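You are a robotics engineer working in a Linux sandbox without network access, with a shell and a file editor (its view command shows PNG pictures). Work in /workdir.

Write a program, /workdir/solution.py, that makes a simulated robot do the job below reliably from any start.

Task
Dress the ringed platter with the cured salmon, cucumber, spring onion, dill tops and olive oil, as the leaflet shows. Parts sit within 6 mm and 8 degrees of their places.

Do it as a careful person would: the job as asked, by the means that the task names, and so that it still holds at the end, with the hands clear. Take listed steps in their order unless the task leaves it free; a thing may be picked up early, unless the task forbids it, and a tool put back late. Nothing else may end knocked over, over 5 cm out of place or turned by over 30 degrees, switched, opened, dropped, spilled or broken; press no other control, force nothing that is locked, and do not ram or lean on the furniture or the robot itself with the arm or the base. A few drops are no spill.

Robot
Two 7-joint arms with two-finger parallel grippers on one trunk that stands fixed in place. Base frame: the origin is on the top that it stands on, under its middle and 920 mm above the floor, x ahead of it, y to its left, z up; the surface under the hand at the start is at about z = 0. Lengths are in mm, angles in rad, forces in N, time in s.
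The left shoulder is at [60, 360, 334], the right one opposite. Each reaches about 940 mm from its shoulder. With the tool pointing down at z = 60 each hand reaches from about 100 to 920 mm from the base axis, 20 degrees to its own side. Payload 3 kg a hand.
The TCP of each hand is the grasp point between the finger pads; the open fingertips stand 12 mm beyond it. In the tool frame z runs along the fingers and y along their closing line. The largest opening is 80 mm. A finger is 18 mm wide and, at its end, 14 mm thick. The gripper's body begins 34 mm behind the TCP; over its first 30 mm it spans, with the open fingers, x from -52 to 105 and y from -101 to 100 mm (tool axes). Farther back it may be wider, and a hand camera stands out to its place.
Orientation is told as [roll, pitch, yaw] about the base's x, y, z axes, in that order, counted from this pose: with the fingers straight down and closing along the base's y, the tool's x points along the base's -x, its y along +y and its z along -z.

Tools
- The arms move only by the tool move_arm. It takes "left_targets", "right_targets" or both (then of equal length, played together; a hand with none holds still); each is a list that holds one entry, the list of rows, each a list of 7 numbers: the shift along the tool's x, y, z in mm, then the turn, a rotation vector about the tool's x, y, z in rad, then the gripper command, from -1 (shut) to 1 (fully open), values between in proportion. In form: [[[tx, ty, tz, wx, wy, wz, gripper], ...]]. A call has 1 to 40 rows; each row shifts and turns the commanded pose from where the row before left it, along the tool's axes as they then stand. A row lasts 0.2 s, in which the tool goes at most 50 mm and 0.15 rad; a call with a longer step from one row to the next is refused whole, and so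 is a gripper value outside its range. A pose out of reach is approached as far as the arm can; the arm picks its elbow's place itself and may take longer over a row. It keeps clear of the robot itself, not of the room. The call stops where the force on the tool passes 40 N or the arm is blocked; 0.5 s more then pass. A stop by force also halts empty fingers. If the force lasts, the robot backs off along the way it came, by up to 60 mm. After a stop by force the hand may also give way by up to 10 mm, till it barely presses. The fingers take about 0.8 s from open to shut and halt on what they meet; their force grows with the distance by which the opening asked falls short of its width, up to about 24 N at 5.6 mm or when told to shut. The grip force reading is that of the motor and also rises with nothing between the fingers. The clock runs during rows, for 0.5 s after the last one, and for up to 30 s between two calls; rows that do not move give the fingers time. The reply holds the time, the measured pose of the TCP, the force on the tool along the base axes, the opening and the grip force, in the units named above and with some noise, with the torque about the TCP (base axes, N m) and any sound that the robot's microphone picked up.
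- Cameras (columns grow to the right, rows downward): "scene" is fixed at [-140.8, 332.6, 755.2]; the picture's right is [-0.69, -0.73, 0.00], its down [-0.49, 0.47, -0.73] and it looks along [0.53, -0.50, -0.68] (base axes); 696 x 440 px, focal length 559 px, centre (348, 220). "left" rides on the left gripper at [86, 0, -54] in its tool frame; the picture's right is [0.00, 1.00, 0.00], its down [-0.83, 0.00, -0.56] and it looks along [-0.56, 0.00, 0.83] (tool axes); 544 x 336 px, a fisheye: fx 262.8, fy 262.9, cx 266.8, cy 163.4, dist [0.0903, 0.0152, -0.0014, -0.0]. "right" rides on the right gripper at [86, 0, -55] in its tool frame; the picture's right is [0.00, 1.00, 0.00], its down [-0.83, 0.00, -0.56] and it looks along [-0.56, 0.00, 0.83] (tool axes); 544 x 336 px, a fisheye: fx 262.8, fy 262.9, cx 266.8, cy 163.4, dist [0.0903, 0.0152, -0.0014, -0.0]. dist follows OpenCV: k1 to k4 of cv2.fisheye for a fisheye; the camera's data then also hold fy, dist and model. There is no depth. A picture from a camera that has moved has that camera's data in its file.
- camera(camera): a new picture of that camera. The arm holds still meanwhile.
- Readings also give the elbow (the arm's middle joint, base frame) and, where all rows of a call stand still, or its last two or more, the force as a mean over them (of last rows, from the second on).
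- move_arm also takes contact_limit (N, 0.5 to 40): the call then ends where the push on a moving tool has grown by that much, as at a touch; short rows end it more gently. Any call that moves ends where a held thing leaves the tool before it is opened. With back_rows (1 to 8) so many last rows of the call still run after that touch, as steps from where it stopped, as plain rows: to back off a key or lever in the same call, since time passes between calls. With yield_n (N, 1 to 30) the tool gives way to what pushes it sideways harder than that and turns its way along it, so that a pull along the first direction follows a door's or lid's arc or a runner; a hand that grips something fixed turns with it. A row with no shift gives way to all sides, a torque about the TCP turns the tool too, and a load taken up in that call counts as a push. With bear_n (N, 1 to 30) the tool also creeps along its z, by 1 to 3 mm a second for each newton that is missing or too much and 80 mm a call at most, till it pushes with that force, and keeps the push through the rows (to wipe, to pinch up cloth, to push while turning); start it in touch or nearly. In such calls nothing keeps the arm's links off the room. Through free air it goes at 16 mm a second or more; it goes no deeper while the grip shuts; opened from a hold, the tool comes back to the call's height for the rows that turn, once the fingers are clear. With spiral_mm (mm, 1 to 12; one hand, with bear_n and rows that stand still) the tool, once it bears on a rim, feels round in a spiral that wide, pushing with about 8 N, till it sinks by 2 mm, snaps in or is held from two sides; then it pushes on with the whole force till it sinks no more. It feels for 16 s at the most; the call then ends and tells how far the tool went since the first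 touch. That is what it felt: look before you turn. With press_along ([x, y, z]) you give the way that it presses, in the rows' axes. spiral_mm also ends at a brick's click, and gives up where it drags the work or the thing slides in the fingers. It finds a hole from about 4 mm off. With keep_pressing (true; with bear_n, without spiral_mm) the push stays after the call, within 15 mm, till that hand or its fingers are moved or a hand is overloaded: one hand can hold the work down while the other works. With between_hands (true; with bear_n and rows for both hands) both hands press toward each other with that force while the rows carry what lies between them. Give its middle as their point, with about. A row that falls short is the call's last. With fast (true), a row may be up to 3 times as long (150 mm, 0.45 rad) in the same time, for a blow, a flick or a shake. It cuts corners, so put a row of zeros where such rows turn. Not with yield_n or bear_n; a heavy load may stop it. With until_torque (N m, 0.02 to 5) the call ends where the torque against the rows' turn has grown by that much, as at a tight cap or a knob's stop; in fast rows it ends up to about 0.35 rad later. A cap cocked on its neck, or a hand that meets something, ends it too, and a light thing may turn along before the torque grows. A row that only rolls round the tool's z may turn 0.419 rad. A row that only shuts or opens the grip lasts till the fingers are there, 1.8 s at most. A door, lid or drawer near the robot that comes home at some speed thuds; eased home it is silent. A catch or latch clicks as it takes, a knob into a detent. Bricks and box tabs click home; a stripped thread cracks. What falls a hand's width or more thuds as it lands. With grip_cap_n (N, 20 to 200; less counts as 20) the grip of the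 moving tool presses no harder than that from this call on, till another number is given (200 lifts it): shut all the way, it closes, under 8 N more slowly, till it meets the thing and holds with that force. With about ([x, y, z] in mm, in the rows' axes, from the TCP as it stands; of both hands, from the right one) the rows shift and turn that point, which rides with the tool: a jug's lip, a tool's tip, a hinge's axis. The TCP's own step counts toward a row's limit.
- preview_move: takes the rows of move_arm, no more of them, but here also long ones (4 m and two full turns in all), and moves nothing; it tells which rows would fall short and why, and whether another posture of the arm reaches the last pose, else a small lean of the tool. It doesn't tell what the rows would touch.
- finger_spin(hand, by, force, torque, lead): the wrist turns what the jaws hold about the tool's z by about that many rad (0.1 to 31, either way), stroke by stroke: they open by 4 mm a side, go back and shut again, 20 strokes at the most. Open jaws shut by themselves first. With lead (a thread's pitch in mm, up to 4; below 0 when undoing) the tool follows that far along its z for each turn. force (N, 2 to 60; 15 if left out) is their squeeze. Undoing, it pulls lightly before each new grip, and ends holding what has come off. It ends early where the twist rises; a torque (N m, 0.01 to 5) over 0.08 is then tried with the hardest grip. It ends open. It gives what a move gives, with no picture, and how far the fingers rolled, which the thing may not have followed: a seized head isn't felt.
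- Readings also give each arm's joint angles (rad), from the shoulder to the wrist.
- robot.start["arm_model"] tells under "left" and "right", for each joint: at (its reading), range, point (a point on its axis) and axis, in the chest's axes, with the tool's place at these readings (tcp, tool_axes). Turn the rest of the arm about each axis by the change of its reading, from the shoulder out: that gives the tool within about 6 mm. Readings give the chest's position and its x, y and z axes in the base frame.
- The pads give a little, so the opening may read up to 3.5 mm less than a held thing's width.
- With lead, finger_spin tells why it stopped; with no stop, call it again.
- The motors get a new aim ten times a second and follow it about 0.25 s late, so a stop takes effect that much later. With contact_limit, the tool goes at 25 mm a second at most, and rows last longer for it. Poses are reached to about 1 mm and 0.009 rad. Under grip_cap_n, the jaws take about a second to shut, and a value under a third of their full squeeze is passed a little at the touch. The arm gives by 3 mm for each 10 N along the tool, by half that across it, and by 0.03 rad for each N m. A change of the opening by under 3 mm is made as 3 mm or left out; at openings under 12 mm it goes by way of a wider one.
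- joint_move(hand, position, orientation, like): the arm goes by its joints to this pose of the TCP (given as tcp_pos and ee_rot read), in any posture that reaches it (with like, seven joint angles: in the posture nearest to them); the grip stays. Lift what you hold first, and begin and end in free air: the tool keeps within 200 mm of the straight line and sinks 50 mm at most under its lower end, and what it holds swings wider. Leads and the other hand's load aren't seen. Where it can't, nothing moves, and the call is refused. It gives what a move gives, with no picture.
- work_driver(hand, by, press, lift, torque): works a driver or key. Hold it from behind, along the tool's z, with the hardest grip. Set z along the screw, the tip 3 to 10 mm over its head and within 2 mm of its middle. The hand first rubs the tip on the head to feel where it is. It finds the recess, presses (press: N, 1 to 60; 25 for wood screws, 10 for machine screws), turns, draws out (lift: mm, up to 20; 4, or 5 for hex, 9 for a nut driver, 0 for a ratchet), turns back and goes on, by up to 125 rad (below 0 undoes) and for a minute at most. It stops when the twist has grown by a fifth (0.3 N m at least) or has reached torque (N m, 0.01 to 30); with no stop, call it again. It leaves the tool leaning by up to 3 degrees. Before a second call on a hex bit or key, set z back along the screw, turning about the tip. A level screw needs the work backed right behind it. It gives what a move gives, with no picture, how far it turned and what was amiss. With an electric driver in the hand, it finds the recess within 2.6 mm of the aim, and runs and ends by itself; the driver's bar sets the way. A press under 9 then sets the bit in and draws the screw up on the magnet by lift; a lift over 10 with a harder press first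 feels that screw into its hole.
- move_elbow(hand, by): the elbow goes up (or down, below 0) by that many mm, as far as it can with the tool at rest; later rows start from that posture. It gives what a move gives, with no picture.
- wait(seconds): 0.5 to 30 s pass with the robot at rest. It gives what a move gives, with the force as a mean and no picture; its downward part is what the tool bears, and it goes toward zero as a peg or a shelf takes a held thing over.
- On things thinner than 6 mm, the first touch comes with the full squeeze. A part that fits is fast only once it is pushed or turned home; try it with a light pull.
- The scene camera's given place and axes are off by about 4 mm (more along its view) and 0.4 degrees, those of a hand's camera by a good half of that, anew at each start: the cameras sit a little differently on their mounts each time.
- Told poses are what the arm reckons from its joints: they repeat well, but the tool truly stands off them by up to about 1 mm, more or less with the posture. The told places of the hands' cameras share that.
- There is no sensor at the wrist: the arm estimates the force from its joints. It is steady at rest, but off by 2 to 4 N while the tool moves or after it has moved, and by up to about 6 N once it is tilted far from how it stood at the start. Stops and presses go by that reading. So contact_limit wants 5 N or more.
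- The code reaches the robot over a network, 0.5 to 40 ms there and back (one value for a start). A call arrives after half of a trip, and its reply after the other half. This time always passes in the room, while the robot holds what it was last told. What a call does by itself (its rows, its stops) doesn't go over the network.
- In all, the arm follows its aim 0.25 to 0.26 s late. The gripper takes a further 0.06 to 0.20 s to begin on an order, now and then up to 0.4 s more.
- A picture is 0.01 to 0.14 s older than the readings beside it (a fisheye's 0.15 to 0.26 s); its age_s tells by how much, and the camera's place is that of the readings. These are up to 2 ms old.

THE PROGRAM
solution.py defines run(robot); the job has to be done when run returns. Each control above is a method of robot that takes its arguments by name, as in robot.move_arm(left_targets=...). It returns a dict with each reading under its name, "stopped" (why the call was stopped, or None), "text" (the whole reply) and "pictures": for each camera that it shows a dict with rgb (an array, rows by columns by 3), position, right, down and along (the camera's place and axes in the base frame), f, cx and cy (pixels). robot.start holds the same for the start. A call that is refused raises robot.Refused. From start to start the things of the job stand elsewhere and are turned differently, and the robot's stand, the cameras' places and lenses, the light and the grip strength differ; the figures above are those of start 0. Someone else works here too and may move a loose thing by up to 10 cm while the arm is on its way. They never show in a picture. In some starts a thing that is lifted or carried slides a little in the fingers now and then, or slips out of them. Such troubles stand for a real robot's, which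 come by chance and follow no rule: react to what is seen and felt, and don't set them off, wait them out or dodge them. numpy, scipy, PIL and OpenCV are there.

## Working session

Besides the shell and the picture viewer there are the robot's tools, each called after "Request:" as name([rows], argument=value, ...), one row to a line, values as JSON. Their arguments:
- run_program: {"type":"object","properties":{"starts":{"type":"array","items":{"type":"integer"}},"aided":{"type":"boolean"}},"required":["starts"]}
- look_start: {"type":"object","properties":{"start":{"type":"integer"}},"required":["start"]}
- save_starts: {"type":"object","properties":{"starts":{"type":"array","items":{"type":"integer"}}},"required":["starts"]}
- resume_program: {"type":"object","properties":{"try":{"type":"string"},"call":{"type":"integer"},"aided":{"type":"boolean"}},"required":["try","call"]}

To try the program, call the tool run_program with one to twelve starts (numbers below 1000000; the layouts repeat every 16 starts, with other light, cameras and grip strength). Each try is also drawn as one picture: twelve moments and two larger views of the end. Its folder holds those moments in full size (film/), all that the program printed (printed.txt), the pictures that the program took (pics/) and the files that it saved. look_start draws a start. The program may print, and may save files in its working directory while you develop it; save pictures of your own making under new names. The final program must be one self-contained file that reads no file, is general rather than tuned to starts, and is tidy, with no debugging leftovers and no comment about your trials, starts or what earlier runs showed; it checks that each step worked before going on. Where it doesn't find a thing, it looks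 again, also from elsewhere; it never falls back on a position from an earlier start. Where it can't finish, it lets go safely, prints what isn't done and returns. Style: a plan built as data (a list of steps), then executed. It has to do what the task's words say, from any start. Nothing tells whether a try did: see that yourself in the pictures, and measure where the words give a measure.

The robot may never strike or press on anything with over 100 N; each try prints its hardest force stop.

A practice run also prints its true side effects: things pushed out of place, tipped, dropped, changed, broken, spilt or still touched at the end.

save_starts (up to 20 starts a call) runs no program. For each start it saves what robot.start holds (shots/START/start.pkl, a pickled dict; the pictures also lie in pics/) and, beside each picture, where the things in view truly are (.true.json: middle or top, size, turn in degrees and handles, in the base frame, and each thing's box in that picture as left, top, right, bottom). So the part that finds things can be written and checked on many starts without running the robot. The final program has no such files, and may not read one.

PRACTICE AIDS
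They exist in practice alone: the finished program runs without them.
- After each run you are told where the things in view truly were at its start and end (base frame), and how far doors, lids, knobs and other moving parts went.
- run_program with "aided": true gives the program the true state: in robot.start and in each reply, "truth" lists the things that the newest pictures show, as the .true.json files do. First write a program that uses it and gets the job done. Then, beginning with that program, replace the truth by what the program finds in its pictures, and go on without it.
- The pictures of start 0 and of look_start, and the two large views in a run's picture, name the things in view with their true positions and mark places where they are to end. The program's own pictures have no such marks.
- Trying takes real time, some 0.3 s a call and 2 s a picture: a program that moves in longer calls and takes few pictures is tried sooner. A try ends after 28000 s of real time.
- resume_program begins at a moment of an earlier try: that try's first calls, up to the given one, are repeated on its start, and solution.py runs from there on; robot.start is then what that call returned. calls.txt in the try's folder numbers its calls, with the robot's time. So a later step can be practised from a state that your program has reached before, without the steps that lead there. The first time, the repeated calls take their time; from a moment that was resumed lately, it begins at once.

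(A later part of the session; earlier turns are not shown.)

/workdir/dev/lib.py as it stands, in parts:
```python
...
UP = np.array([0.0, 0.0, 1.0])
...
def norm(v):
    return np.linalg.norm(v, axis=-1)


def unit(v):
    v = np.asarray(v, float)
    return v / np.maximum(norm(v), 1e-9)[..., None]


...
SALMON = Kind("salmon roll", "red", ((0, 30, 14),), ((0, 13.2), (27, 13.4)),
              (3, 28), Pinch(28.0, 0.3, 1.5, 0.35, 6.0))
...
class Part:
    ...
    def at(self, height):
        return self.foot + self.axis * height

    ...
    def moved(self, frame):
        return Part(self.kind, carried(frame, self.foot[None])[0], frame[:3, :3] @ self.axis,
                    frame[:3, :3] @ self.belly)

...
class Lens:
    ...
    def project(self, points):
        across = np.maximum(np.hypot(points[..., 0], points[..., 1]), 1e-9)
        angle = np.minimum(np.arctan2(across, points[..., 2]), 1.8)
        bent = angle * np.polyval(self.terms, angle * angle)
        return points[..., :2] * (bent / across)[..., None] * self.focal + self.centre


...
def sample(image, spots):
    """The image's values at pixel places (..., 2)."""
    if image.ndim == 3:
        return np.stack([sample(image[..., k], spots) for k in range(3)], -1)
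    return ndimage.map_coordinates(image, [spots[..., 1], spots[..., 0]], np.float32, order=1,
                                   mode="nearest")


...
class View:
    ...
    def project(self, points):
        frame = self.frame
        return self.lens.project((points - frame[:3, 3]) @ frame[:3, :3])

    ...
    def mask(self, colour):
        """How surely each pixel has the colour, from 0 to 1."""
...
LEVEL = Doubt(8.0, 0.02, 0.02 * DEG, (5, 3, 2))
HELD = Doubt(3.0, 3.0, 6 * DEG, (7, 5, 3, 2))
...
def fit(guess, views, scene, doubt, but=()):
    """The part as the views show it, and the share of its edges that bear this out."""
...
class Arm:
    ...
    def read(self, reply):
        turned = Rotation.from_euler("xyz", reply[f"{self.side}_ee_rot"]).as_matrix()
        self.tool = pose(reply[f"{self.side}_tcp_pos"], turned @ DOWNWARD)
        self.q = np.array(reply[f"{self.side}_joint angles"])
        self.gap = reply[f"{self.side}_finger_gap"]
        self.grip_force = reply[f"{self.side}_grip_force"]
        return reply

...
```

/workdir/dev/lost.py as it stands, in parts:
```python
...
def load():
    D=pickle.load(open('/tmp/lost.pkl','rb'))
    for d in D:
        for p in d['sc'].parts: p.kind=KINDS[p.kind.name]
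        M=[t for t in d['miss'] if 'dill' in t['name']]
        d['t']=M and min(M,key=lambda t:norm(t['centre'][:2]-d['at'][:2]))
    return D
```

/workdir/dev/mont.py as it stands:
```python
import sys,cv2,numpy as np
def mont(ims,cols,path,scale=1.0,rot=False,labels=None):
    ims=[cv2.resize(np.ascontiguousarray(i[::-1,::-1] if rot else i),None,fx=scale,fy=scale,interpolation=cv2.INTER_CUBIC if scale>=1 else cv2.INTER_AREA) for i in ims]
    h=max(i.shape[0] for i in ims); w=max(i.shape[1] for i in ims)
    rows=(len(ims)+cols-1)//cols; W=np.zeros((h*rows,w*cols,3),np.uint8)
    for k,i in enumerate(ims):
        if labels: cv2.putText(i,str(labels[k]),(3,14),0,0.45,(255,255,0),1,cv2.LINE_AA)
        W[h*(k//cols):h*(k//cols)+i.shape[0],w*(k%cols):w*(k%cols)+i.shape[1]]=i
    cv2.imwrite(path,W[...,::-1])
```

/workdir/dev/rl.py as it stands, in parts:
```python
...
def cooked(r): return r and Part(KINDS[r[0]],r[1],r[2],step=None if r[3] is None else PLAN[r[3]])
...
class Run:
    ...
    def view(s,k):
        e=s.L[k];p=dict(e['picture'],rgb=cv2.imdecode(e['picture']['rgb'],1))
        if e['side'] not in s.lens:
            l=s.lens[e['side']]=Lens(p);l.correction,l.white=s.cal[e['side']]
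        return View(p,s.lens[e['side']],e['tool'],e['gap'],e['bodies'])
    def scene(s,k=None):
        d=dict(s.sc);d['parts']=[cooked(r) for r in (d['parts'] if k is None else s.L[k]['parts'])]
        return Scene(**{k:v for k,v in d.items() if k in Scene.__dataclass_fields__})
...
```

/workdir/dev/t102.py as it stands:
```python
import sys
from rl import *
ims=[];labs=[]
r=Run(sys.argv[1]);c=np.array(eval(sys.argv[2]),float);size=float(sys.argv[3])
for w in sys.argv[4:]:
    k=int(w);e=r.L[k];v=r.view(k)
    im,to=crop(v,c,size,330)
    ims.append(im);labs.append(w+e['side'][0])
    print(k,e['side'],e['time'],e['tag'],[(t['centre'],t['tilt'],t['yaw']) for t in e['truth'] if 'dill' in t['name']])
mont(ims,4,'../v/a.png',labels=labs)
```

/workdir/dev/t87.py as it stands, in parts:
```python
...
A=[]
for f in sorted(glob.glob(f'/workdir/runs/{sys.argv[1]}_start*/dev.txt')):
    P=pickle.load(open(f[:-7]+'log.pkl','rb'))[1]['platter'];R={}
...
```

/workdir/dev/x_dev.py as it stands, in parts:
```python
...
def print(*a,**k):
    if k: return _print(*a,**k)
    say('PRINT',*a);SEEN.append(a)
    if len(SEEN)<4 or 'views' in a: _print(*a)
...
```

```bash
cd /workdir/dev; python3 t102.py 069_start267 "(421,-221,45)" 48 168 169 170 182 183 184 185 186 187 188 189 190 | cut -c1-120
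```

```text
168 right 1011.6 ['measure_from_above', 'views_round', 'views_of'] []
169 right 1014.1 ['measure_from_above', 'views_round', 'views_of'] []
170 right 1016.8 ['measure_from_above', 'views_round', 'views_of'] []
182 left 1146.5 ['attempt', 'deliver', 'plant'] []
183 left 1149.3 ['deliver', 'plant', 'check_unshifted'] []
184 left 1151.5 ['deliver', 'plant', 'check_unshifted'] []
185 right 1182.9 ['views_of_planted', 'views_round', 'views_of'] []
186 right 1188.0 ['views_of_planted', 'views_round', 'views_of'] []
187 right 1193.2 ['views_of_planted', 'views_round', 'views_of'] []
188 right 1245.2 ['views_of_planted', 'views_round', 'views_of'] []
189 right 1250.3 ['views_of_planted', 'views_round', 'views_of'] []
190 right 1258.5 ['views_of_planted', 'views_round', 'views_of'] []
```

View /workdir/v/a.png

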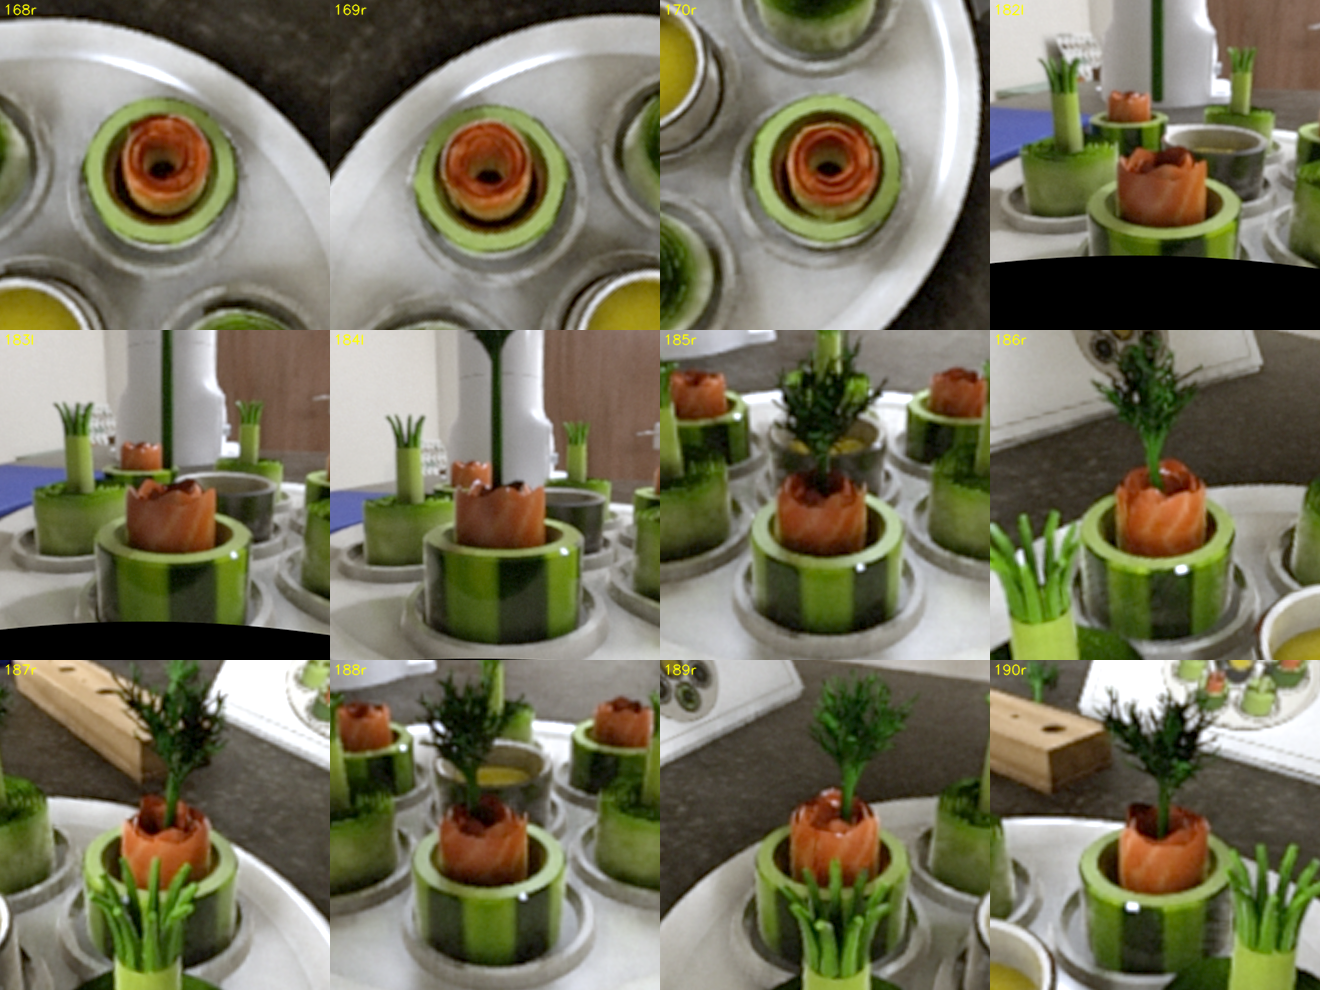

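```bash
cd /workdir/dev; awk '$2>="v181" && $2<="v191" && length($2)==4' ../runs/069_start267/dev.txt | cut -c1-170; sed -n 1,290p src/60_arm.py
```

```text
  1138 v181  fit measure_load moved [ 0.6  0.2 -1.8] 3 deg a0.74  top [ 500.6 -219.4  184.2] t3 
  1158 v185 release left side 18 gap 29.7 stem y 0.8 belly -177 spin []
  1171 v185 move short [-0.5  0.4  0.8] F 0.0
  1193 v188  fit measure_seated moved [-1.  -2.8 -0. ] 0 deg a0.67 roll [ 421.1 -222.4   34.2] t0 
  1193 v188 after m9.1 dir 125 spin []
  1193 v188 plan left NoneType cost 0.1 lean -4 axis 6 h 58 off 0 w 32.8
  1208 v188 move short [-0.2  0.9  0. ] F 0.0
  1209 v188 squeeze ask 31.8 gap 31.7 F 0.0
  1211 v188 squeeze ask 31.2 gap 31.7 F 0.0
  1212 v188 squeeze ask 30.7 gap 31.1 F 1.6
  1214 v188 squeeze ask 30.3 gap 30.6 F 3.0
  1232 v188 move short [ 0.  -0.6 -0.7] F 0.0
  1258 v191  fit measure_seated moved [-0.8 -2.4 -0. ] 0 deg a0.64 roll [ 420.3 -224.8   34.2] t0 
  1258 v191 after m0.0 dir 129 spin []
  1258 v191 == the dill top on ring 3
# ---------------------------------------------------------------- moving an arm

BODY_MARGIN = 33.0    # what the robot keeps between its own links
ARMS_MARGIN = 12.0    # kept between the two arms on top of that
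ROOM_MARGIN = 18.0    # kept from the things on the counter while travelling
TRAVEL_FLOOR = 50.0   # nothing travels lower than this
TOUCH_FORCE = 6.0     # the push on a moving tool that counts as a touch
FELT_GRIP = 0.7       # the grip force that tells of something between the fingers
JOINT_WEIGHTS = np.array([1.0, 1.0, 1.0, 1.0, 0.7, 0.7, 0.45])
EASY_POSTURE = np.array([0, -0.3, 0, 2.3, 0, 1.1, 0])


def spill_room(tools, load):
    """By how many more degrees the load may tilt in each tool pose."""
    if load is None or load.kind is not OIL:
        return np.full(tools.shape[:-2], 180.0)
    return 9 - angle_between(tools[..., :3, :3] @ load.axis, UP) / DEG


class Arm:
    """One arm of the robot: its readings, its moves and the checks before them."""

    def __init__(self, robot, side, scene):
        self.robot, self.side, self.scene = robot, side, scene
        self.other = None
        self.load = None     # the part in the fingers, in the tool frame
        self.opening = 80.0  # the opening that frees that part
        self.shunned = []    # tool poses at which a grasp went wrong
        self.claimed = []    # postures that the other arm has to leave free
        start = robot.start
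        self.chain = Chain(start["arm_model"][side], np.array(start["chest position"]))
        scene.columns.append(self.chain.shoulder[:2])
        self.read(start)
        self.asked_gap = min(self.gap, 80.0)
        self.lens = Lens(start["pictures"][side])
        self.mount = inverse(self.tool) @ camera_pose(start["pictures"][side])
        self.fixtures = np.vstack([MAST, [*start["pictures"]["scene"]["position"], 25]])
        self.parked = EASY_POSTURE + [0, -0.25, 0, 0, 0, 0.25, 0]
        self.parked[0] = 0.8 * self.chain.signs[0] * np.sign(self.chain.shoulder[1])
        self.random = np.random.default_rng(0)

    def read(self, reply):
        turned = Rotation.from_euler("xyz", reply[f"{self.side}_ee_rot"]).as_matrix()
        self.tool = pose(reply[f"{self.side}_tcp_pos"], turned @ DOWNWARD)
        self.q = np.array(reply[f"{self.side}_joint angles"])
        self.gap = reply[f"{self.side}_finger_gap"]
        self.grip_force = reply[f"{self.side}_grip_force"]
        return reply

    # -- checks

    def other_balls(self, *postures, margin=ARMS_MARGIN):
        """The bulk of the rest of the robot, with the other arm in all of the postures."""
        chain = self.other.chain
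        return np.vstack([np.c_[chain.balls(q), chain.radii + margin] for q in postures]
                         + [self.fixtures])

    def body_gap(self, q, *other_postures):
        """The least gap between this arm and the rest of the robot, for each posture."""
        chain, rest = self.chain, self.other_balls(*other_postures)
        balls = chain.balls(q)
        moving = chain.owner >= 2
        return np.minimum(chain.own_gap(balls),
                          ball_gap(balls[..., moving, :], chain.radii[moving],
                                   rest[:, :3], rest[:, 3]))

    def column_gap(self, tools):
        hand = self.chain.hand
        return (self.scene.column_distance(carried(tools, hand[:, :3])) - hand[:, 3]).min(-1)

    def link_gap(self, q):
        """The least gap between the links behind the hand and the things on the counter."""
        links = (self.chain.owner >= 3) & (self.chain.owner <= 7)
        gaps = self.scene.distance(self.chain.balls(q)[..., links, :]) - self.chain.radii[links]
        return gaps.min(-1)

    def hand_gaps(self, tools, opening, but=()):
        """The least gaps of the fingers and of the hand's body, for each tool pose."""
        hand = self.chain.hand
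        fingers = self.scene.distance(carried(tools, finger_points(opening)), but)
        body = self.scene.distance(carried(tools, hand[:, :3]), but) - hand[:, 3]
        return fingers.min(-1), body.min(-1)

    def fits_at(self, tool):
        """Whether the wrist and the hand's body are clear in a tool pose near the present one."""
        wrist = (self.chain.owner >= 5) & (self.chain.owner <= 7)
        balls = carried(tool @ inverse(self.tool), self.chain.balls(self.q)[wrist])
        gaps = self.scene.distance(balls) - self.chain.radii[wrist]
        return min(gaps.min(), self.hand_gaps(tool, self.opening)[1]) > 0

    def travel_room(self, tools, load, but=()):
        """By how much the hand and its load exceed the room that they need to travel."""
        fingers = beads([((0, -46, 0), (0, 46, 0), 13)])
        balls = np.vstack([self.chain.hand, fingers] + ([load.balls()] if load else []))
        points = carried(tools, balls[:, :3])
        room = np.minimum(self.scene.distance(points, but) - ROOM_MARGIN,
                          points[..., 2] - TRAVEL_FLOOR)
        return (room - balls[:, 3]).min(-1)

    def headroom(self):
        """How far the hand can sink before it or its load meets something."""
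        drops = np.arange(0.0, 600.0)
        balls = np.vstack([self.chain.hand, self.load.balls()])
        tools = shifted(self.tool, -drops[:, None] * UP)
        gaps = (self.scene.distance(carried(tools, balls[:, :3])) - balls[:, 3]).min(-1)
        return drops[np.argmax(np.minimum(gaps, self.hand_gaps(tools, self.opening)[0]) < 2)]

    def slack(self, q):
        """By how much each posture exceeds all margins for travelling."""
        tools = self.chain.tool_pose(q)
        return np.stack([self.body_gap(q, self.other.q, *self.other.claimed) - BODY_MARGIN,
                         self.link_gap(q) - ROOM_MARGIN, self.travel_room(tools, self.load),
                         spill_room(tools, self.load)], -1)

    def ranked_postures(self, tools, costs, near):
        """Postures for the tool poses, the handiest first, in batches of (postures, numbers)."""
        for best in batches(np.argsort(costs)[:min(1000, np.isfinite(costs).sum())], 250):
            q, index = self.chain.postures(tools[best])
            way = norm((q - near) * JOINT_WEIGHTS)
            strain = 0.5 * np.abs(q[:, 2]) + 0.25 * np.abs(q[:, 4])
            strain += 3 * np.maximum(0.35 - self.chain.leeway(q), 0)
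            for batch in batches(np.argsort(costs[best[index]] + 0.5 * way + strain)[:4000], 40):
                yield q[batch], best[index[batch]]

    # -- travelling by the joints

    def route(self, goal):
        """Postures that lead to the goal by straight joint moves, or None."""
        floor = np.minimum(self.slack(np.array([self.q, goal])).min(0) - 2, -2)

        def passable(a, b):
            q = np.linspace(a, b, 3 + int(norm((b - a) * JOINT_WEIGHTS) / 0.04))
            path = self.chain.tool_pose(q)[:, :3, 3]
            stray = norm(path - np.linspace(path[0], path[-1], len(path))).max()
            sink = min(path[0, 2], path[-1, 2]) - path[:, 2].min()
            return stray < 150 and sink < 30 and (self.slack(q) > floor).all()

        if passable(self.q, goal):
            return [goal]
        ends = np.array([self.q, goal])
        outward = unit((self.chain.tool_pose(ends)[:, :3, 3] - self.chain.shoulder) * [1, 1, 0])
        nodes = [ends, EASY_POSTURE[None]]
        for shift in (UP * 120, UP * 60 + outward * 120):
            raised = self.chain.follow(ends, shift, 3)[0][:, 1:]
            nodes.append(np.linspace(raised[0], raised[1], 5).reshape(-1, 7))
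        nodes = np.vstack(nodes)
        spread = self.random.uniform(0.05, 0.5, (400, 1)) * self.random.normal(size=(400, 7))
        extra = np.vstack([nodes[2:], self.level_postures(ends),
                           nodes[self.random.integers(len(nodes), size=400)] + spread])
        extra = extra[self.chain.leeway(extra) > 0.08]
        nodes = np.vstack([ends] + [q[(self.slack(q) > 0).all(-1)] for q in batches(extra, 30)])
        lengths = norm((nodes[:, None] - nodes) * JOINT_WEIGHTS)
        costs = lengths + 0.15 * lengths ** 2 + 0.3
        costs[0, 1] = costs[1, 0] = np.inf
        checked = set()
        for _ in range(400):
            total, before = dijkstra(costs, indices=0, return_predecessors=True)
            if np.isinf(total[1]):
                break
            path = [1]
            while path[0] != 0:
                path.insert(0, before[path[0]])
            for a, b in zip(path, path[1:]):
                if (a, b) not in checked and not passable(nodes[a], nodes[b]):
                    costs[a, b] = costs[b, a] = np.inf
                    break
                checked.add((a, b))
            else:
                return list(nodes[path[1:]])
        return None

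    def level_postures(self, ends):
        """Postures above the way between two others, with the tool tilted as at its end."""
        between = ends[0] + self.random.uniform(size=(40, 1)) * (ends[1] - ends[0])
        tools, upward = self.chain.tool_pose(between), self.chain.tool_pose(ends[1])[2, :3]
        level = [swing(rotation @ upward, UP) @ rotation for rotation in tools[:, :3, :3]]
        spins = turn(UP, self.random.uniform(-1.45, 1.45, 40) ** 3)
        places = tools[:, :3, 3] + self.random.uniform((0, -40, 10), (90, 40, 80), (40, 3))
        q, index = self.chain.postures(pose(places, spins @ level))
        return q[np.argsort(norm((q - between[index]) * JOINT_WEIGHTS))[:160:2]]

    def joint_move(self, q, halvings=3):
        """Go to the posture in one move, or in shorter ones where the robot refuses that."""
        tool = self.chain.tool_pose(q)
        angles = Rotation.from_matrix(tool[:3, :3] @ DOWNWARD).as_euler("xyz")
        try:
            reply = self.robot.joint_move(hand=self.side, position=tool[:3, 3].tolist(),
                                          orientation=angles.tolist(), like=q.tolist())
        except self.robot.Refused as refusal:
            if not halvings:
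                raise Setback(f"the {self.side} arm refused a move: {refusal}") from None
            self.joint_move((self.q + q) / 2, halvings - 1)
            self.joint_move(q, halvings - 1)
        else:
            stopped = self.read(reply)["stopped"]
            if "left the tool" in str(stopped) and halvings and self.load and self.has_grip():
                self.joint_move(q, halvings - 1)
            elif stopped:
                raise Setback(f"the {self.side} arm {stopped}")

    def travel(self, goal):
        route = self.route(goal)
        if route is None:
            raise Setback(f"no clear way for the {self.side} arm")
        for q in route:
            self.joint_move(q)

    def travel_to_any(self, tools, costs):
        """Go to the handiest of the tool poses that is clear, and return its number."""
        setback, tries = Setback(f"no clear posture for the {self.side} arm"), 0
        roomy = (self.travel_room(tools, self.load) > 4) & (self.column_gap(tools) > BODY_MARGIN)
        hand, rest = self.chain.hand[::2], self.other_balls(self.other.q, *self.other.claimed)
        for batch in batches(np.flatnonzero(roomy), 200):
            gaps = ball_gap(carried(tools[batch], hand[:, :3]), hand[:, 3], rest[:, :3], rest[:, 3])
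            roomy[batch] = gaps > BODY_MARGIN + 6
        for q, index in self.ranked_postures(tools, np.where(roomy, costs, np.inf), self.q):
            clear = np.flatnonzero((self.slack(q) > 4).all(-1))
            if len(clear):
                try:
                    self.travel(q[clear[0]])
                    return index[clear[0]]
                except Setback as reason:
                    setback, tries = reason, tries + 1
                    if tries == 3:
                        break
        raise setback

    def park(self):
        """Go high up to the arm's own side, unless it is there."""
        if np.abs(self.q - self.parked).max() > 0.2:
            self.travel(self.parked)

    def take_the_floor(self):
        """Get the other arm out of the way."""
        try:
            self.other.park()
        except Setback:
            self.park()
            self.other.park()

    # -- straight moves and the grip

    def rows(self, target):
        """Rows for a straight move from where the tool is."""
        change = inverse(self.tool) @ target
        spin = rotation_vector(change[:3, :3])
        count = int(np.clip(np.ceil(max(norm(change[:3, 3]) / 5, norm(spin) / 0.05)), 1, 40))
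        return [[*(rotation_matrix(-spin * k / count) @ change[:3, 3] / count).tolist(),
                 *(spin / count).tolist(), self.asked_gap / 40 - 1] for k in range(count)]

    def play(self, rows, **options):
        return self.read(self.robot.move_arm(**{f"{self.side}_targets": [rows]}, **options))

    def move(self, target):
        """Go straight to the target, unless a touch stops the tool twice at the same place.

        Returns by how much the tool stays short of it.
        """
        short = np.inf
        for _ in range(5):
            stopped = self.play(self.rows(target), contact_limit=TOUCH_FORCE)["stopped"]
            before, short = short, norm((target - self.tool)[:3, 3])
            if short < (1.5 if stopped else 0.4) or short > before - 1.5:
                break
        return short

    def rest(self):
        self.read(self.robot.wait(seconds=0.5))

    def set_gap(self, gap):
        self.asked_gap = float(np.clip(gap, 0, 80))
        self.play([[0, 0, 0, 0, 0, 0, self.asked_gap / 40 - 1]])

    def squeeze(self, holds):
        """Close on a part, each time a little further, till the fingers hold it.

        A soft part keeps giving way, so each touch lowers the force that is asked for.
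        """
        width, bite, least, step, most = holds.pinch
        gap = width - bite
        for _ in range(40):
            self.set_gap(gap)
            force = self.grip_force
            if least < force < most:
                self.asked_gap = min(gap, self.gap + 0.8)
                return
            self.set_gap(min(holds.opening, gap + 11))
            if force >= most:
                self.rest()
                gap += 0.8
```

```bash
cd /workdir/dev; cat x_dev.py; head -c 600 ../runs/069_start267/calls.txt
```

```text
# ---- development wrapper
import pickle,time,sys,copy,traceback
np.set_printoptions(precision=1,suppress=True,linewidth=200)
LOG=[];TR=[[]];CLOCK=[0];OUT=open('dev.txt','w')
def say(*a): print(f'{CLOCK[0]:6.0f} v{len(LOG)}',*a,file=OUT,flush=True)
def pp(p): return f'{p.kind.name[-4:]} {p.middle} t{p.tilt/DEG:.0f}' if p else 'None'
def near(p):
    T=[t for t in TR[0] if t['name'][-4:]==p.kind.name[-4:]]
    if not T: return ''
    t=min(T,key=lambda t:norm(p.middle-t['centre']));return f"| err {p.middle-t['centre']} T{t['tilt']}"
def ang(a,b): return round((np.degrees(np.arctan2(a[1],a[0])-np.arctan2(b[1],b[0]))+180)%360-180)
def raw(p): return p and (p.kind.name,p.foot,p.axis,p.step and PLAN.index(p.step))
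def hook(cls,name,after=None,before=None):
    f=getattr(cls,name) if cls else globals()[name]
    def g(*a,**k):
        b=before and before(*a,**k)
        try: r=f(*a,**k)
        except Setback as e: say('  setback in',name,e);raise
        after and after(r,*a,**k);return r
    setattr(cls,name,g) if cls else globals().__setitem__(name,g)
_run=run;_print=print;SEEN=[]
def print(*a,**k):
    if k: return _print(*a,**k)
    say('PRINT',*a);SEEN.append(a)
    if len(SEEN)<4 or 'views' in a: _print(*a)
def run(robot):
    t0=time.time();C=[]
    for n in ('camera','move_arm','joint_move','wait'):
        def w(f=getattr(robot,n),n=n,**k):
            d=f(**k);CLOCK[0]=d.get('time',CLOCK[0])
            if n=='camera': TR[0]=d.get('truth') or []
            if d.get('stopped'): say('  STOP',n,d['stopped'][11:75])
            return d
        setattr(robot,n,w)
    hook(Cook,'__init__',lambda r,s,*a:C.append(s))
    def view(r,s,picture,lens,tool,gap,bodies):
        arm=[a for a in C[0].arms if a.lens is lens][0];sc=C[0].scene
        tag=[f.name for f in traceback.extract_stack() if f.name not in('g','view','look','look_at','<listcomp>')][-3:]
        LOG.append(dict(picture=dict(picture,rgb=cv2.imencode('.png',picture['rgb'])[1]),tool=tool,gap=gap,bodies=bodies.astype(np.float32),tag=tag,side=arm.side,truth=TR[0],time=CLOCK[0],
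            parts=[raw(p) for p in sc.parts],arms={a.side:dict(tool=a.tool,q=a.q,gap=a.gap,load=raw(a.load),opening=a.opening) for a in C[0].arms},step=STEP[0]))
    STEP=[None];hook(View,'__init__',view)
    def st(s,step): STEP[0]=PLAN.index(step);s.is_done(step) or say('==',describe(step))
    hook(Cook,'attempt',before=st)
    hook(Lookout,'sweep',lambda r,s,*a:say('sweep',len(s.scene.parts),[pp(p) for p in s.scene.loose_parts()]))
    hook(Lookout,'inspect',lambda r,s,p:say('inspect',pp(r),r and near(r),'n',len(s.scene.parts)))
    hook(Lookout,'search_round',lambda r,s,p:say('search',p,len(s.scene.parts),pp(s.scene.parts[-1])))
    def desc(g,arms,p,seat):
        t=g.approach.tool;l=p.moved(inverse(t));h=carried(inverse(p.frame),t[None,:3,3])[0]
        say(f"plan {g.arm.side} {type(g.goal).__name__}{getattr(g.goal,'standing','')} cost {g.cost:.1f} lean {angle_between(t[:3,2],-UP)/DEG*np.sign(t[2,0]):.0f} axis {np.degrees(np.arctan2(l.axis[0],-l.axis[2])):.0f} h {h[2]:.0f} off {norm(h[:2]):.0f} w {g.holds.pinch.width}")
    hook(Cook,'choose_grasp',desc)
    hook(Arm,'set_gap',lambda r,s,*a:traceback.extract_stack()[-3].name=='squeeze' and (s.grip_force>.5 or s.asked_gap<33) and say('squeeze ask %.1f gap'%s.asked_gap,s.gap,'F',s.grip_force))
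    hook(Arm,'move',lambda r,s,t,*a,**k:r>.8 and say('move short',(s.tool-t)[:3,3],'F',s.grip_force))
    hook(Arm,'travel');hook(Arm,'travel_to_any');hook(Cook,'take');hook(Cook,'deliver')
    def ft(r,guess,views,scene,doubt,but=()):
        who=traceback.extract_stack()[-3].name
        if who in('grip','measure_seated','measure_load'): say(' fit',who,'moved',r[0].middle-guess.middle,'%.0f deg a%.2f'%(angle_between(r[0].axis,guess.axis)/DEG,r[1]),pp(r[0]),near(r[0]))
    hook(None,'fit',ft)
    def state(arm,p=None):
        if p is None: robot.camera(camera=arm.other.side);p=arm.load.moved(arm.tool)
        T=[t for t in TR[0] if norm((np.array(t['centre'])-p.middle)[:2])<20];b=unit(p.belly*[1,1,0]);F=np.array([b,np.cross(UP,b)])
        d=[t for t in T if 'dill' in t['name']];s=[t for t in T if 'salmon' in t['name']]
        o=min((C[0].place(q) for q in PLAN[1:]),key=lambda q:norm((q-p.middle)[:2]))
        return ' '.join(f"{t['name'][0]} T{t['tilt']} {F@(t['centre']-o)} z{t['centre'][2]:.0f}" for t in d+s)
    hook(None,'measure_planted',lambda r,p,roll,vs:say('after',state(None,p).replace(' s T',' m%.1f s T'%(p.tilt/DEG if r else -1)) if TR[0] else 'm%.1f'%(p.tilt/DEG if r else -1),'dir',ang(p.axis,bushy_side(p)),'spin',[ang(heading(t['yaw']*DEG),bushy_side(p)) for t in TR[0] if 'dill' in t['name'] and norm(p.middle-t['centre'])<25]))
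    hook(None,'plan_regrip',lambda g,arms,p:desc(g,arms,p,None))
    hook(Cook,'lower',lambda r,s,arm,t:arm.load.kind is DILL and TR[0] and say('lowered',state(arm)))
    def lg(s,arm,way):
        l=arm.load
        if l.kind is DILL:
            if l.moved(arm.tool).tilt<.3 and TR[0]: say('before',state(arm))
            T=[t for t in TR[0] if 'dill' in t['name'] and norm(t['centre']-l.moved(arm.tool).middle)<40];sd=np.degrees(np.arctan2(arm.tool[1,0],arm.tool[0,0]));b=l.moved(arm.tool).belly
            say(f"release {arm.side} side {sd:.0f} gap {arm.gap} stem y {l.at(58)[1]:.1f} belly {(np.degrees(np.arctan2(b[1],b[0]))-sd+180)%360-180:.0f} spin",T and round((T[0]['yaw']-sd+180)%360-180))
    hook(Cook,'let_go',before=lg)
    hook(None,'is_gone',lambda r,p,*a:r and say('GONE',pp(p),traceback.extract_stack()[-3].name))
    EXTRA(locals())
    try: _run(robot)
    except Exception: say(traceback.format_exc());print(traceback.format_exc()[-600:])
    finally:
        sc=dict(vars(C[0].scene));sc['parts']=[raw(p) for p in sc['parts']]
        pickle.dump((LOG[:70],sc,{a.side:(a.lens.correction,a.lens.white) for a in C[0].arms}),open('log.pkl','wb'));[pickle.dump(LOG[i:i+70],open(f'log_{i:03d}.pkl','wb')) for i in range(70,len(LOG),70)];print(len(LOG),'views',round(time.time()-t0),'s');OUT.close()
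def EXTRA(env): pass
1 2.8 s joint_move
2 4.8 s joint_move
3 5.8 s wait
4 5.8 s camera
5 7.5 s joint_move
6 8.5 s wait
7 8.5 s camera
8 10.4 s joint_move
9 11.4 s wait
10 11.4 s camera
11 13.5 s joint_move
12 14.5 s wait
13 14.5 s camera
14 17.4 s joint_move
15 19.1 s joint_move
16 22.3 s joint_move
17 25.2 s joint_move
18 26.2 s wait
19 26.2 s camera
20 28.5 s joint_move
21 29.5 s wait
22 29.5 s camera
23 32.7 s joint_move
24 33.7 s wait
25 33.7 s camera
26 36.5 s joint_move
27 37.5 s wait
28 37.5 s camera
29 41.1 s joint_move
30 43.5 s joint_move
31 46.7 s joint_move
32 47.7 s wait
33 47.8 s camera
34 49.9 s joi
```

```bash
cd /workdir/dev; cat > t119.py <<'E'
import sys,re
from rl import *
for d in sorted(glob.glob(f'/workdir/runs/{sys.argv[1]}_start*')):
    r=Run(d.split('/')[-1]);txt=open(d+'/dev.txt').read()
    ks=[k for k,e in enumerate(r.L) if e['tag'][-1]=='check_unshifted' and r.L[k-1]['tag'][-1]=='plant']
    for k in ks:
        out=[]
        for j in (k-1,k):
            e=r.L[j];v=r.view(j);sc=r.scene(j);a=e['arms'][e['side']];load=cooked(a['load']).moved(a['tool'])
            roll=min([p for p in sc.parts if p.kind is SALMON],key=lambda p:norm(p.middle-load.foot))
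            ac=unit(np.cross(UP,v.eye-roll.middle));ac*=np.sign(ac@a['tool'][:3,1])
            f,ag=fit(roll,[v],sc,LEVEL,[roll]);s,ag2=fit(load,[v],sc,HELD)
            st=np.arange(-20,20.1,.5);P=roll.at(np.arange(20,25)[:,None,None])+st[:,None]*ac
            m=sample(v.mask('red'),v.project(P));c=(m@st).sum()/m.sum()
            out.append(f'roll {(f.middle-roll.middle)@ac:4.1f} c {c:4.1f} w{m.sum()/10:3.0f} a{ag:.1f} stem {(s.foot-load.foot)@ac:4.1f} a{ag2:.1f} rel {(s.foot-f.middle)@ac:4.1f}')
        m=re.search(rf' v({k+5}|{k+6}|{k+7}|{k+8}) +fit measure_seated moved (\[.*?\])',txt)
        m2=re.search(rf' v({k+5}|{k+6}|{k+7}|{k+8}) after (.*)',txt);m3=re.search(rf' v({k+2}|{k+3}|{k+4}) release (\w)\w+ side (\S+) gap (\S+)',txt)
        mv=np.array(m[2][1:-1].split(),float) if m else np.zeros(3);tx=unit(a['tool'][:3,0]*[1,1,0])
        print(d[-3:],k,m3 and ' '.join(m3.groups()[1:]),'|',out[0][:9],'|',out[1],f'| push {mv@tx:4.1f} {mv@ac:4.1f}',m2 and re.sub(r'\[.*?\] z\d+| spin \[\]','',m2[2]),flush=True)
E
export OMP_NUM_THREADS=1; python3 t119.py 069 > /tmp/a.txt & python3 t119.py 068 > /tmp/b.txt; wait; cat /tmp/a.txt /tmp/b.txt
```

```text
256 221 r -0 29.6 | roll  0.4 | roll  0.5 c  0.1 w 25 a0.8 stem  0.0 a0.9 rel -0.8 | push -1.8  1.2 m0.0 dir 150
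256 241 r 9 30.2 | roll  0.8 | roll  0.9 c -0.9 w 22 a0.8 stem -0.3 a0.9 rel -0.6 | push -0.9  0.5 m0.0 dir 140
256 257 l -11 29.8 | roll -0.9 | roll -1.1 c  1.7 w 19 a0.7 stem -0.3 a0.9 rel  0.4 | push -2.0  1.1 m0.0 dir 159
257 169 l -32 30.4 | roll -0.6 | roll -0.7 c -0.8 w 25 a0.7 stem -0.4 a0.8 rel  0.7 | push -1.6  0.7 m0.0 dir 180
257 185 r 9 30.4 | roll  0.1 | roll  0.9 c  0.0 w 24 a0.8 stem -0.3 a0.9 rel -0.6 | push -1.5  0.1 m0.0 dir 139
257 201 l -51 29.6 | roll  0.1 | roll -0.1 c -0.1 w 25 a0.7 stem -0.6 a0.9 rel  0.4 | push -2.1  0.4 m0.0 dir -160
258 179 l -33 28.7 | roll  0.2 | roll  0.4 c  0.1 w 25 a0.7 stem  0.2 a0.8 rel -0.4 | push -1.8  1.6 m0.0 dir 179
258 199 r 9 29.7 | roll  0.6 | roll  1.1 c  0.2 w 23 a0.7 stem -0.5 a0.9 rel -1.2 | push -1.8  1.1 m0.0 dir 140
258 215 r -0 30.4 | roll -0.1 | roll -0.2 c -0.2 w 25 a0.7 stem  0.2 a0.9 rel  0.7 | push -0.5  1.5 m0.0 dir 150
259 169 l 28 29.8 | roll -0.8 | roll -0.6 c -0.5 w 23 a0.7 stem  0.4 a0.9 rel  0.7 | push -0.4  1.8 m0.0 dir 119
259 185 r 9 29.9 | roll -1.2 | roll -0.5 c -1.1 w 25 a0.7 stem -0.2 a0.9 rel  0.5 | push -1.3  0.9 m0.0 dir 138
259 201 r -11 29.6 | roll -2.3 | roll -2.3 c -0.1 w 22 a0.8 stem  0.1 a0.9 rel  2.0 | push -1.3  1.7 m0.0 dir 159
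260 428 r 9 29.8 | roll  0.3 | roll  0.3 c  0.2 w 25 a0.8 stem -0.5 a0.9 rel -0.7 | push -1.8  0.2 m0.0 dir 139
260 448 r 9 29.4 | roll  1.4 | roll  2.4 c  1.7 w 24 a0.8 stem -0.2 a0.9 rel -2.3 | push -1.6 -0.4 m0.0 dir 139
261 178 l -32 30.4 | roll -0.2 | roll -1.1 c -1.7 w 23 a0.6 stem  0.1 a0.9 rel  1.6 | push -1.2  1.7 m0.0 dir 179
261 205 r 9 30.4 | roll -0.0 | roll  0.6 c -0.5 w 23 a0.8 stem -0.2 a0.9 rel -1.2 | push -1.1  0.7 m0.0 dir 139
261 221 l -61 30.0 | roll -2.3 | roll -2.3 c -2.2 w 25 a0.7 stem  0.0 a0.9 rel  2.4 | push -1.4  1.7 m0.0 dir -151
262 251 r -21 30.4 | roll  0.2 | roll  0.2 c -0.1 w 24 a0.6 stem -0.3 a0.9 rel -0.4 | push -0.4  0.6 m0.0 dir 170
262 267 r 9 29.7 | roll  2.1 | roll  2.5 c  1.2 w 23 a0.9 stem -0.0 a0.9 rel -2.1 | push -1.7  1.6 m0.0 dir 139
262 287 r -19 27.9 | roll  1.2 | roll  1.3 c  1.3 w 24 a0.7 stem  0.1 a0.9 rel -1.2 | push -1.0  3.1 m9.1 dir -111
263 179 l -32 30.6 | roll  0.4 | roll  0.3 c -0.1 w 25 a0.8 stem -0.3 a0.9 rel -1.4 | push -0.5  0.1 m0.0 dir 179
263 195 r -170 29.5 | roll  1.0 | roll  0.8 c  0.1 w 25 a0.7 stem  0.0 a0.0 rel -0.9 | push  1.6 -0.8 m0.0 dir 140
263 220 l -12 29.9 | roll  0.5 | roll  0.5 c  2.0 w 23 a0.8 stem -0.7 a0.9 rel -0.8 | push -2.5  1.3 m0.0 dir 160
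264 177 r -0 29.7 | roll -0.2 | roll  0.3 c  0.6 w 24 a0.6 stem  0.4 a0.8 rel  0.2 | push -0.3  0.9 m0.0 dir 149
264 197 r -0 30.0 | roll  1.6 | roll  1.9 c -0.2 w 22 a0.6 stem -0.4 a0.9 rel -2.4 | push -2.1  0.4 m0.0 dir 150
264 213 l -22 30.6 | roll -2.2 | roll -2.0 c -1.8 w 24 a0.5 stem -0.1 a0.9 rel  1.1 | push -0.2  3.0 m0.0 dir 170
265 220 None | roll -0.1 | roll  0.1 c  0.2 w 24 a0.6 stem -4.7 a0.9 rel -4.7 | push  0.0  0.0 None
265 225 r -6 29.8 | roll  0.7 | roll  0.5 c -0.1 w 24 a0.6 stem -0.4 a0.8 rel -1.3 | push -0.6  0.4 m0.0 dir 147
265 245 r -0 25.3 | roll  1.7 | roll  1.3 c  0.4 w 23 a0.7 stem -0.7 a0.9 rel -2.2 | push -2.2 -1.7 m9.1 dir 93
265 264 l -11 30.0 | roll  0.2 | roll -0.2 c -0.1 w 25 a0.7 stem -0.4 a0.9 rel  0.1 | push -1.4  0.9 m9.1 dir 89
266 176 l -30 29.9 | roll -0.5 | roll -0.9 c -1.1 w 25 a0.7 stem  0.1 a0.9 rel  2.0 | push -1.8  0.5 m9.1 dir 62
266 195 r 9 30.6 | roll  1.1 | roll  1.1 c -1.2 w 19 a0.9 stem -0.0 a0.9 rel -0.9 | push -0.0  0.8 m0.0 dir 140
266 215 l -51 29.9 | roll -1.8 | roll -2.0 c -2.0 w 25 a0.6 stem -0.5 a0.9 rel  1.1 | push -1.5  1.3 m0.0 dir -161
267 183 l 18 29.7 | roll -1.2 | roll -0.9 c -1.1 w 25 a0.7 stem  0.3 a0.9 rel  1.1 | push -1.9  2.2 m9.1 dir 125
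267 206 r 10 30.1 | roll  0.9 | roll  1.9 c  0.9 w 23 a0.7 stem  0.3 a0.9 rel -2.2 | push -2.1  1.5 m0.0 dir 140
267 222 l -31 29.7 | roll -0.3 | roll -0.1 c  0.5 w 25 a0.7 stem -0.4 a0.9 rel  0.6 | push -3.1  0.9 m0.0 dir 175
209 194 l -31 24.0 | roll -0.9 | roll -1.4 c -1.3 w 25 a0.7 stem  0.0 a0.0 rel  0.4 | push  1.4  1.5 s T0  dir 170
209 223 r -1 29.8 | roll  0.2 | roll  0.5 c  0.3 w 25 a0.7 stem -0.6 a0.9 rel -1.7 | push -0.8  0.9 d T4  m0.0 s T0  dir 149 spin [-1]
209 239 l -2 29.8 | roll  0.5 | roll  0.0 c  1.0 w  9 a0.0 stem  0.0 a0.9 rel  0.3 | push -2.0  0.7 d T1  m0.0 s T0  dir 149 spin [-1]
209 286 l -11 30.2 | roll -0.3 | roll -0.7 c  0.6 w 23 a0.8 stem  0.2 a0.9 rel  1.3 | push -1.3  2.1 d T2  m0.0 s T0  dir 159 spin [-1]
213 173 l -32 30.4 | roll -1.2 | roll -1.1 c -1.2 w 25 a0.7 stem  0.7 a0.9 rel  1.5 | push -0.9  1.6 d T4  m0.0 s T0  dir 179 spin [-1]
213 189 r 10 29.9 | roll  1.2 | roll  1.5 c -0.1 w 22 a0.8 stem -0.0 a0.9 rel -1.8 | push -1.8  0.8 d T6  m9.1 s T0  dir 76 spin [0]
213 208 l -61 29.7 | roll  0.1 | roll -0.4 c -0.4 w 24 a0.7 stem -0.1 a0.9 rel  0.1 | push -2.4  1.3 d T3  m0.0 s T0  dir -151 spin [-1]
224 200 r 9 29.4 | roll  0.7 | roll  0.5 c -0.3 w 23 a0.7 stem -0.4 a0.9 rel -0.8 | push -2.1  0.8 d T4  m0.0 s T0  dir 139 spin [-1]
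224 220 r 18 30.0 | roll  0.7 | roll  0.8 c  0.0 w 24 a0.7 stem -0.2 a0.9 rel -0.7 | push -1.0 -0.5 d T6  m9.1 s T0  dir 130 spin [-1]
224 239 l -11 29.7 | roll -0.3 | roll -0.9 c -0.5 w 24 a0.7 stem -0.4 a0.9 rel  0.2 | push -2.1  0.5 d T5  m0.0 s T0  dir 159 spin [-1]
228 199 r 9 29.1 | roll -0.5 | roll  0.1 c -0.0 w 24 a0.5 stem -0.6 a0.9 rel -1.1 | push -1.1 -0.1 d T2  m0.0 s T0  dir 139 spin [-1]
228 219 r 9 29.7 | roll  0.9 | roll  0.9 c  0.8 w 23 a0.7 stem -0.1 a0.9 rel -0.9 | push -2.4  0.9 d T1  m0.0 s T0  dir 140 spin [0]
228 239 r -1 30.3 | roll -0.9 | roll  0.0 c  0.8 w 10 a0.0 stem -0.1 a0.9 rel -0.6 | push -1.0  1.2 d T4  m0.0 s T0  dir 149 spin [-1]
230 191 r 19 30.4 | roll -0.4 | roll -0.7 c -0.7 w 26 a0.6 stem  0.2 a0.9 rel  0.9 | push -0.3  1.6 d T2  m0.0 s T0  dir 130 spin [-1]
230 207 r 9 29.8 | roll  1.6 | roll  1.6 c  0.7 w 24 a0.8 stem -0.0 a0.9 rel -1.4 | push -1.9  0.7 d T5  m9.1 s T0  dir 77 spin [-1]
230 226 r -52 30.4 | roll -0.9 | roll -1.1 c -1.3 w 25 a0.8 stem -0.8 a0.9 rel  0.2 | push -0.9  1.3 d T2  m0.0 s T0  dir -160 spin [-1]
233 183 r -1 30.0 | roll  0.2 | roll  0.2 c  0.2 w 24 a0.6 stem  0.1 a0.8 rel -0.4 | push -1.4  0.6 d T2  m0.0 s T0  dir 149 spin [-1]
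233 203 r -11 24.4 | roll  0.8 | roll  1.4 c -0.7 w 20 a0.8 stem -0.6 a0.9 rel -2.3 | push -1.6  0.9 d T2  m9.1 s T0  dir -71 spin [-60]
233 222 l -12 30.4 | roll -0.5 | roll -1.7 c -0.0 w 22 a0.7 stem -0.2 a0.8 rel  1.4 | push -1.9  1.6 d T6  m0.0 s T0  dir 159 spin [0]
244 209 r 9 30.4 | roll -0.6 | roll -0.9 c -0.7 w 25 a0.7 stem -0.4 a0.9 rel  0.8 | push -1.3  1.1 d T1  m0.0 s T0  dir 140 spin [-1]
244 229 r 9 29.8 | roll -0.2 | roll  0.1 c  0.1 w 24 a0.8 stem -0.1 a0.9 rel -0.3 | push -1.5  1.5 d T2  m0.0 s T0  dir 141 spin [-1]
244 249 r -1 30.0 | roll -0.7 | roll  0.0 c  0.8 w 13 a0.0 stem -0.2 a0.9 rel -0.3 | push -3.0  1.4 d T1  m0.0 s T0  dir 150 spin [0]
246 181 r -2 30.2 | roll -0.1 | roll  0.1 c -0.0 w 25 a0.6 stem  0.6 a0.8 rel -0.2 | push -1.0  1.0 d T1  m0.0 s T0  dir 150 spin [0]
246 201 r -1 29.6 | roll  1.6 | roll  0.0 c  0.4 w 14 a0.0 stem -0.2 a0.9 rel -0.2 | push -2.2  1.5 d T3  m0.0 s T0  dir 150 spin [0]
246 217 r -11 30.4 | roll  0.1 | roll  0.2 c  0.9 w 24 a0.9 stem -0.2 a0.9 rel -0.9 | push -0.8  2.3 d T2  m0.0 s T0  dir 160 spin [0]
247 179 l -31 30.4 | roll -0.1 | roll  0.1 c  0.0 w 25 a0.8 stem -0.2 a0.9 rel -0.6 | push -2.2  1.0 d T7  m9.1 s T0  dir 60 spin [-1]
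247 201 r -140 30.1 | roll -0.4 | roll -0.1 c -0.5 w 25 a0.6 stem -0.3 a0.9 rel -0.2 | push  2.5 -1.6 d T1  m0.0 s T0  dir 110 spin [3]
247 217 l -52 30.4 | roll -0.1 | roll -0.2 c -0.1 w 25 a0.7 stem -0.5 a0.9 rel -0.4 | push -1.4  1.6 d T8  m9.1 s T0  dir -51 spin [-1]
249 206 l -17 25.9 | roll -3.0 | roll -2.5 c -2.3 w 25 a0.8 stem -0.6 a0.9 rel  1.4 | push -0.6  1.3 d T4  m0.0 s T0  dir 138 spin [-60]
249 222 r 19 30.4 | roll -0.6 | roll -0.6 c -0.6 w 25 a0.7 stem -0.7 a0.9 rel -0.0 | push -1.9  0.5 d T3  m0.0 s T0  dir 129 spin [-1]
249 247 l -13 30.4 | roll -3.3 | roll -3.3 c -2.9 w 25 a0.9 stem -0.2 a0.9 rel  2.7 | push -0.6  3.5 d T3  m0.0 s T0  dir 159 spin [-1]
251 199 l 19 29.7 | roll  1.0 | roll  1.0 c  0.8 w 25 a0.8 stem  0.3 a0.9 rel -1.7 | push  0.8  0.3 d T3  m0.0 s T0  dir 130 spin [-1]
251 219 r 29 29.7 | roll -0.4 | roll  1.4 c  0.5 w 23 a0.5 stem -0.4 a0.9 rel -2.0 | push -0.8 -0.1 d T3  m0.0 s T0  dir 121 spin [-1]
251 235 l -20 30.1 | roll  1.3 | roll  1.3 c  1.2 w 25 a0.7 stem -0.6 a0.9 rel -3.0 | push -1.1  0.7 d T2  m0.0 s T0  dir 165 spin [-1]
255 169 r 28 30.1 | roll -0.4 | roll -0.8 c -1.0 w 24 a0.6 stem  0.0 a0.9 rel  0.4 | push -1.2  1.0 d T3  m0.0 s T0  dir 120 spin [0]
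255 185 r 39 29.8 | roll -0.1 | roll  0.8 c  0.4 w 24 a0.7 stem  0.4 a0.9 rel  0.1 | push  1.0 -0.7 d T2  m0.0 s T0  dir 110 spin [-1]
255 205 l -52 30.1 | roll -0.2 | roll -0.1 c -0.1 w 24 a0.7 stem -0.4 a0.9 rel -0.3 | push -0.6  2.3 d T3  m0.0 s T0  dir -160 spin [0]
```

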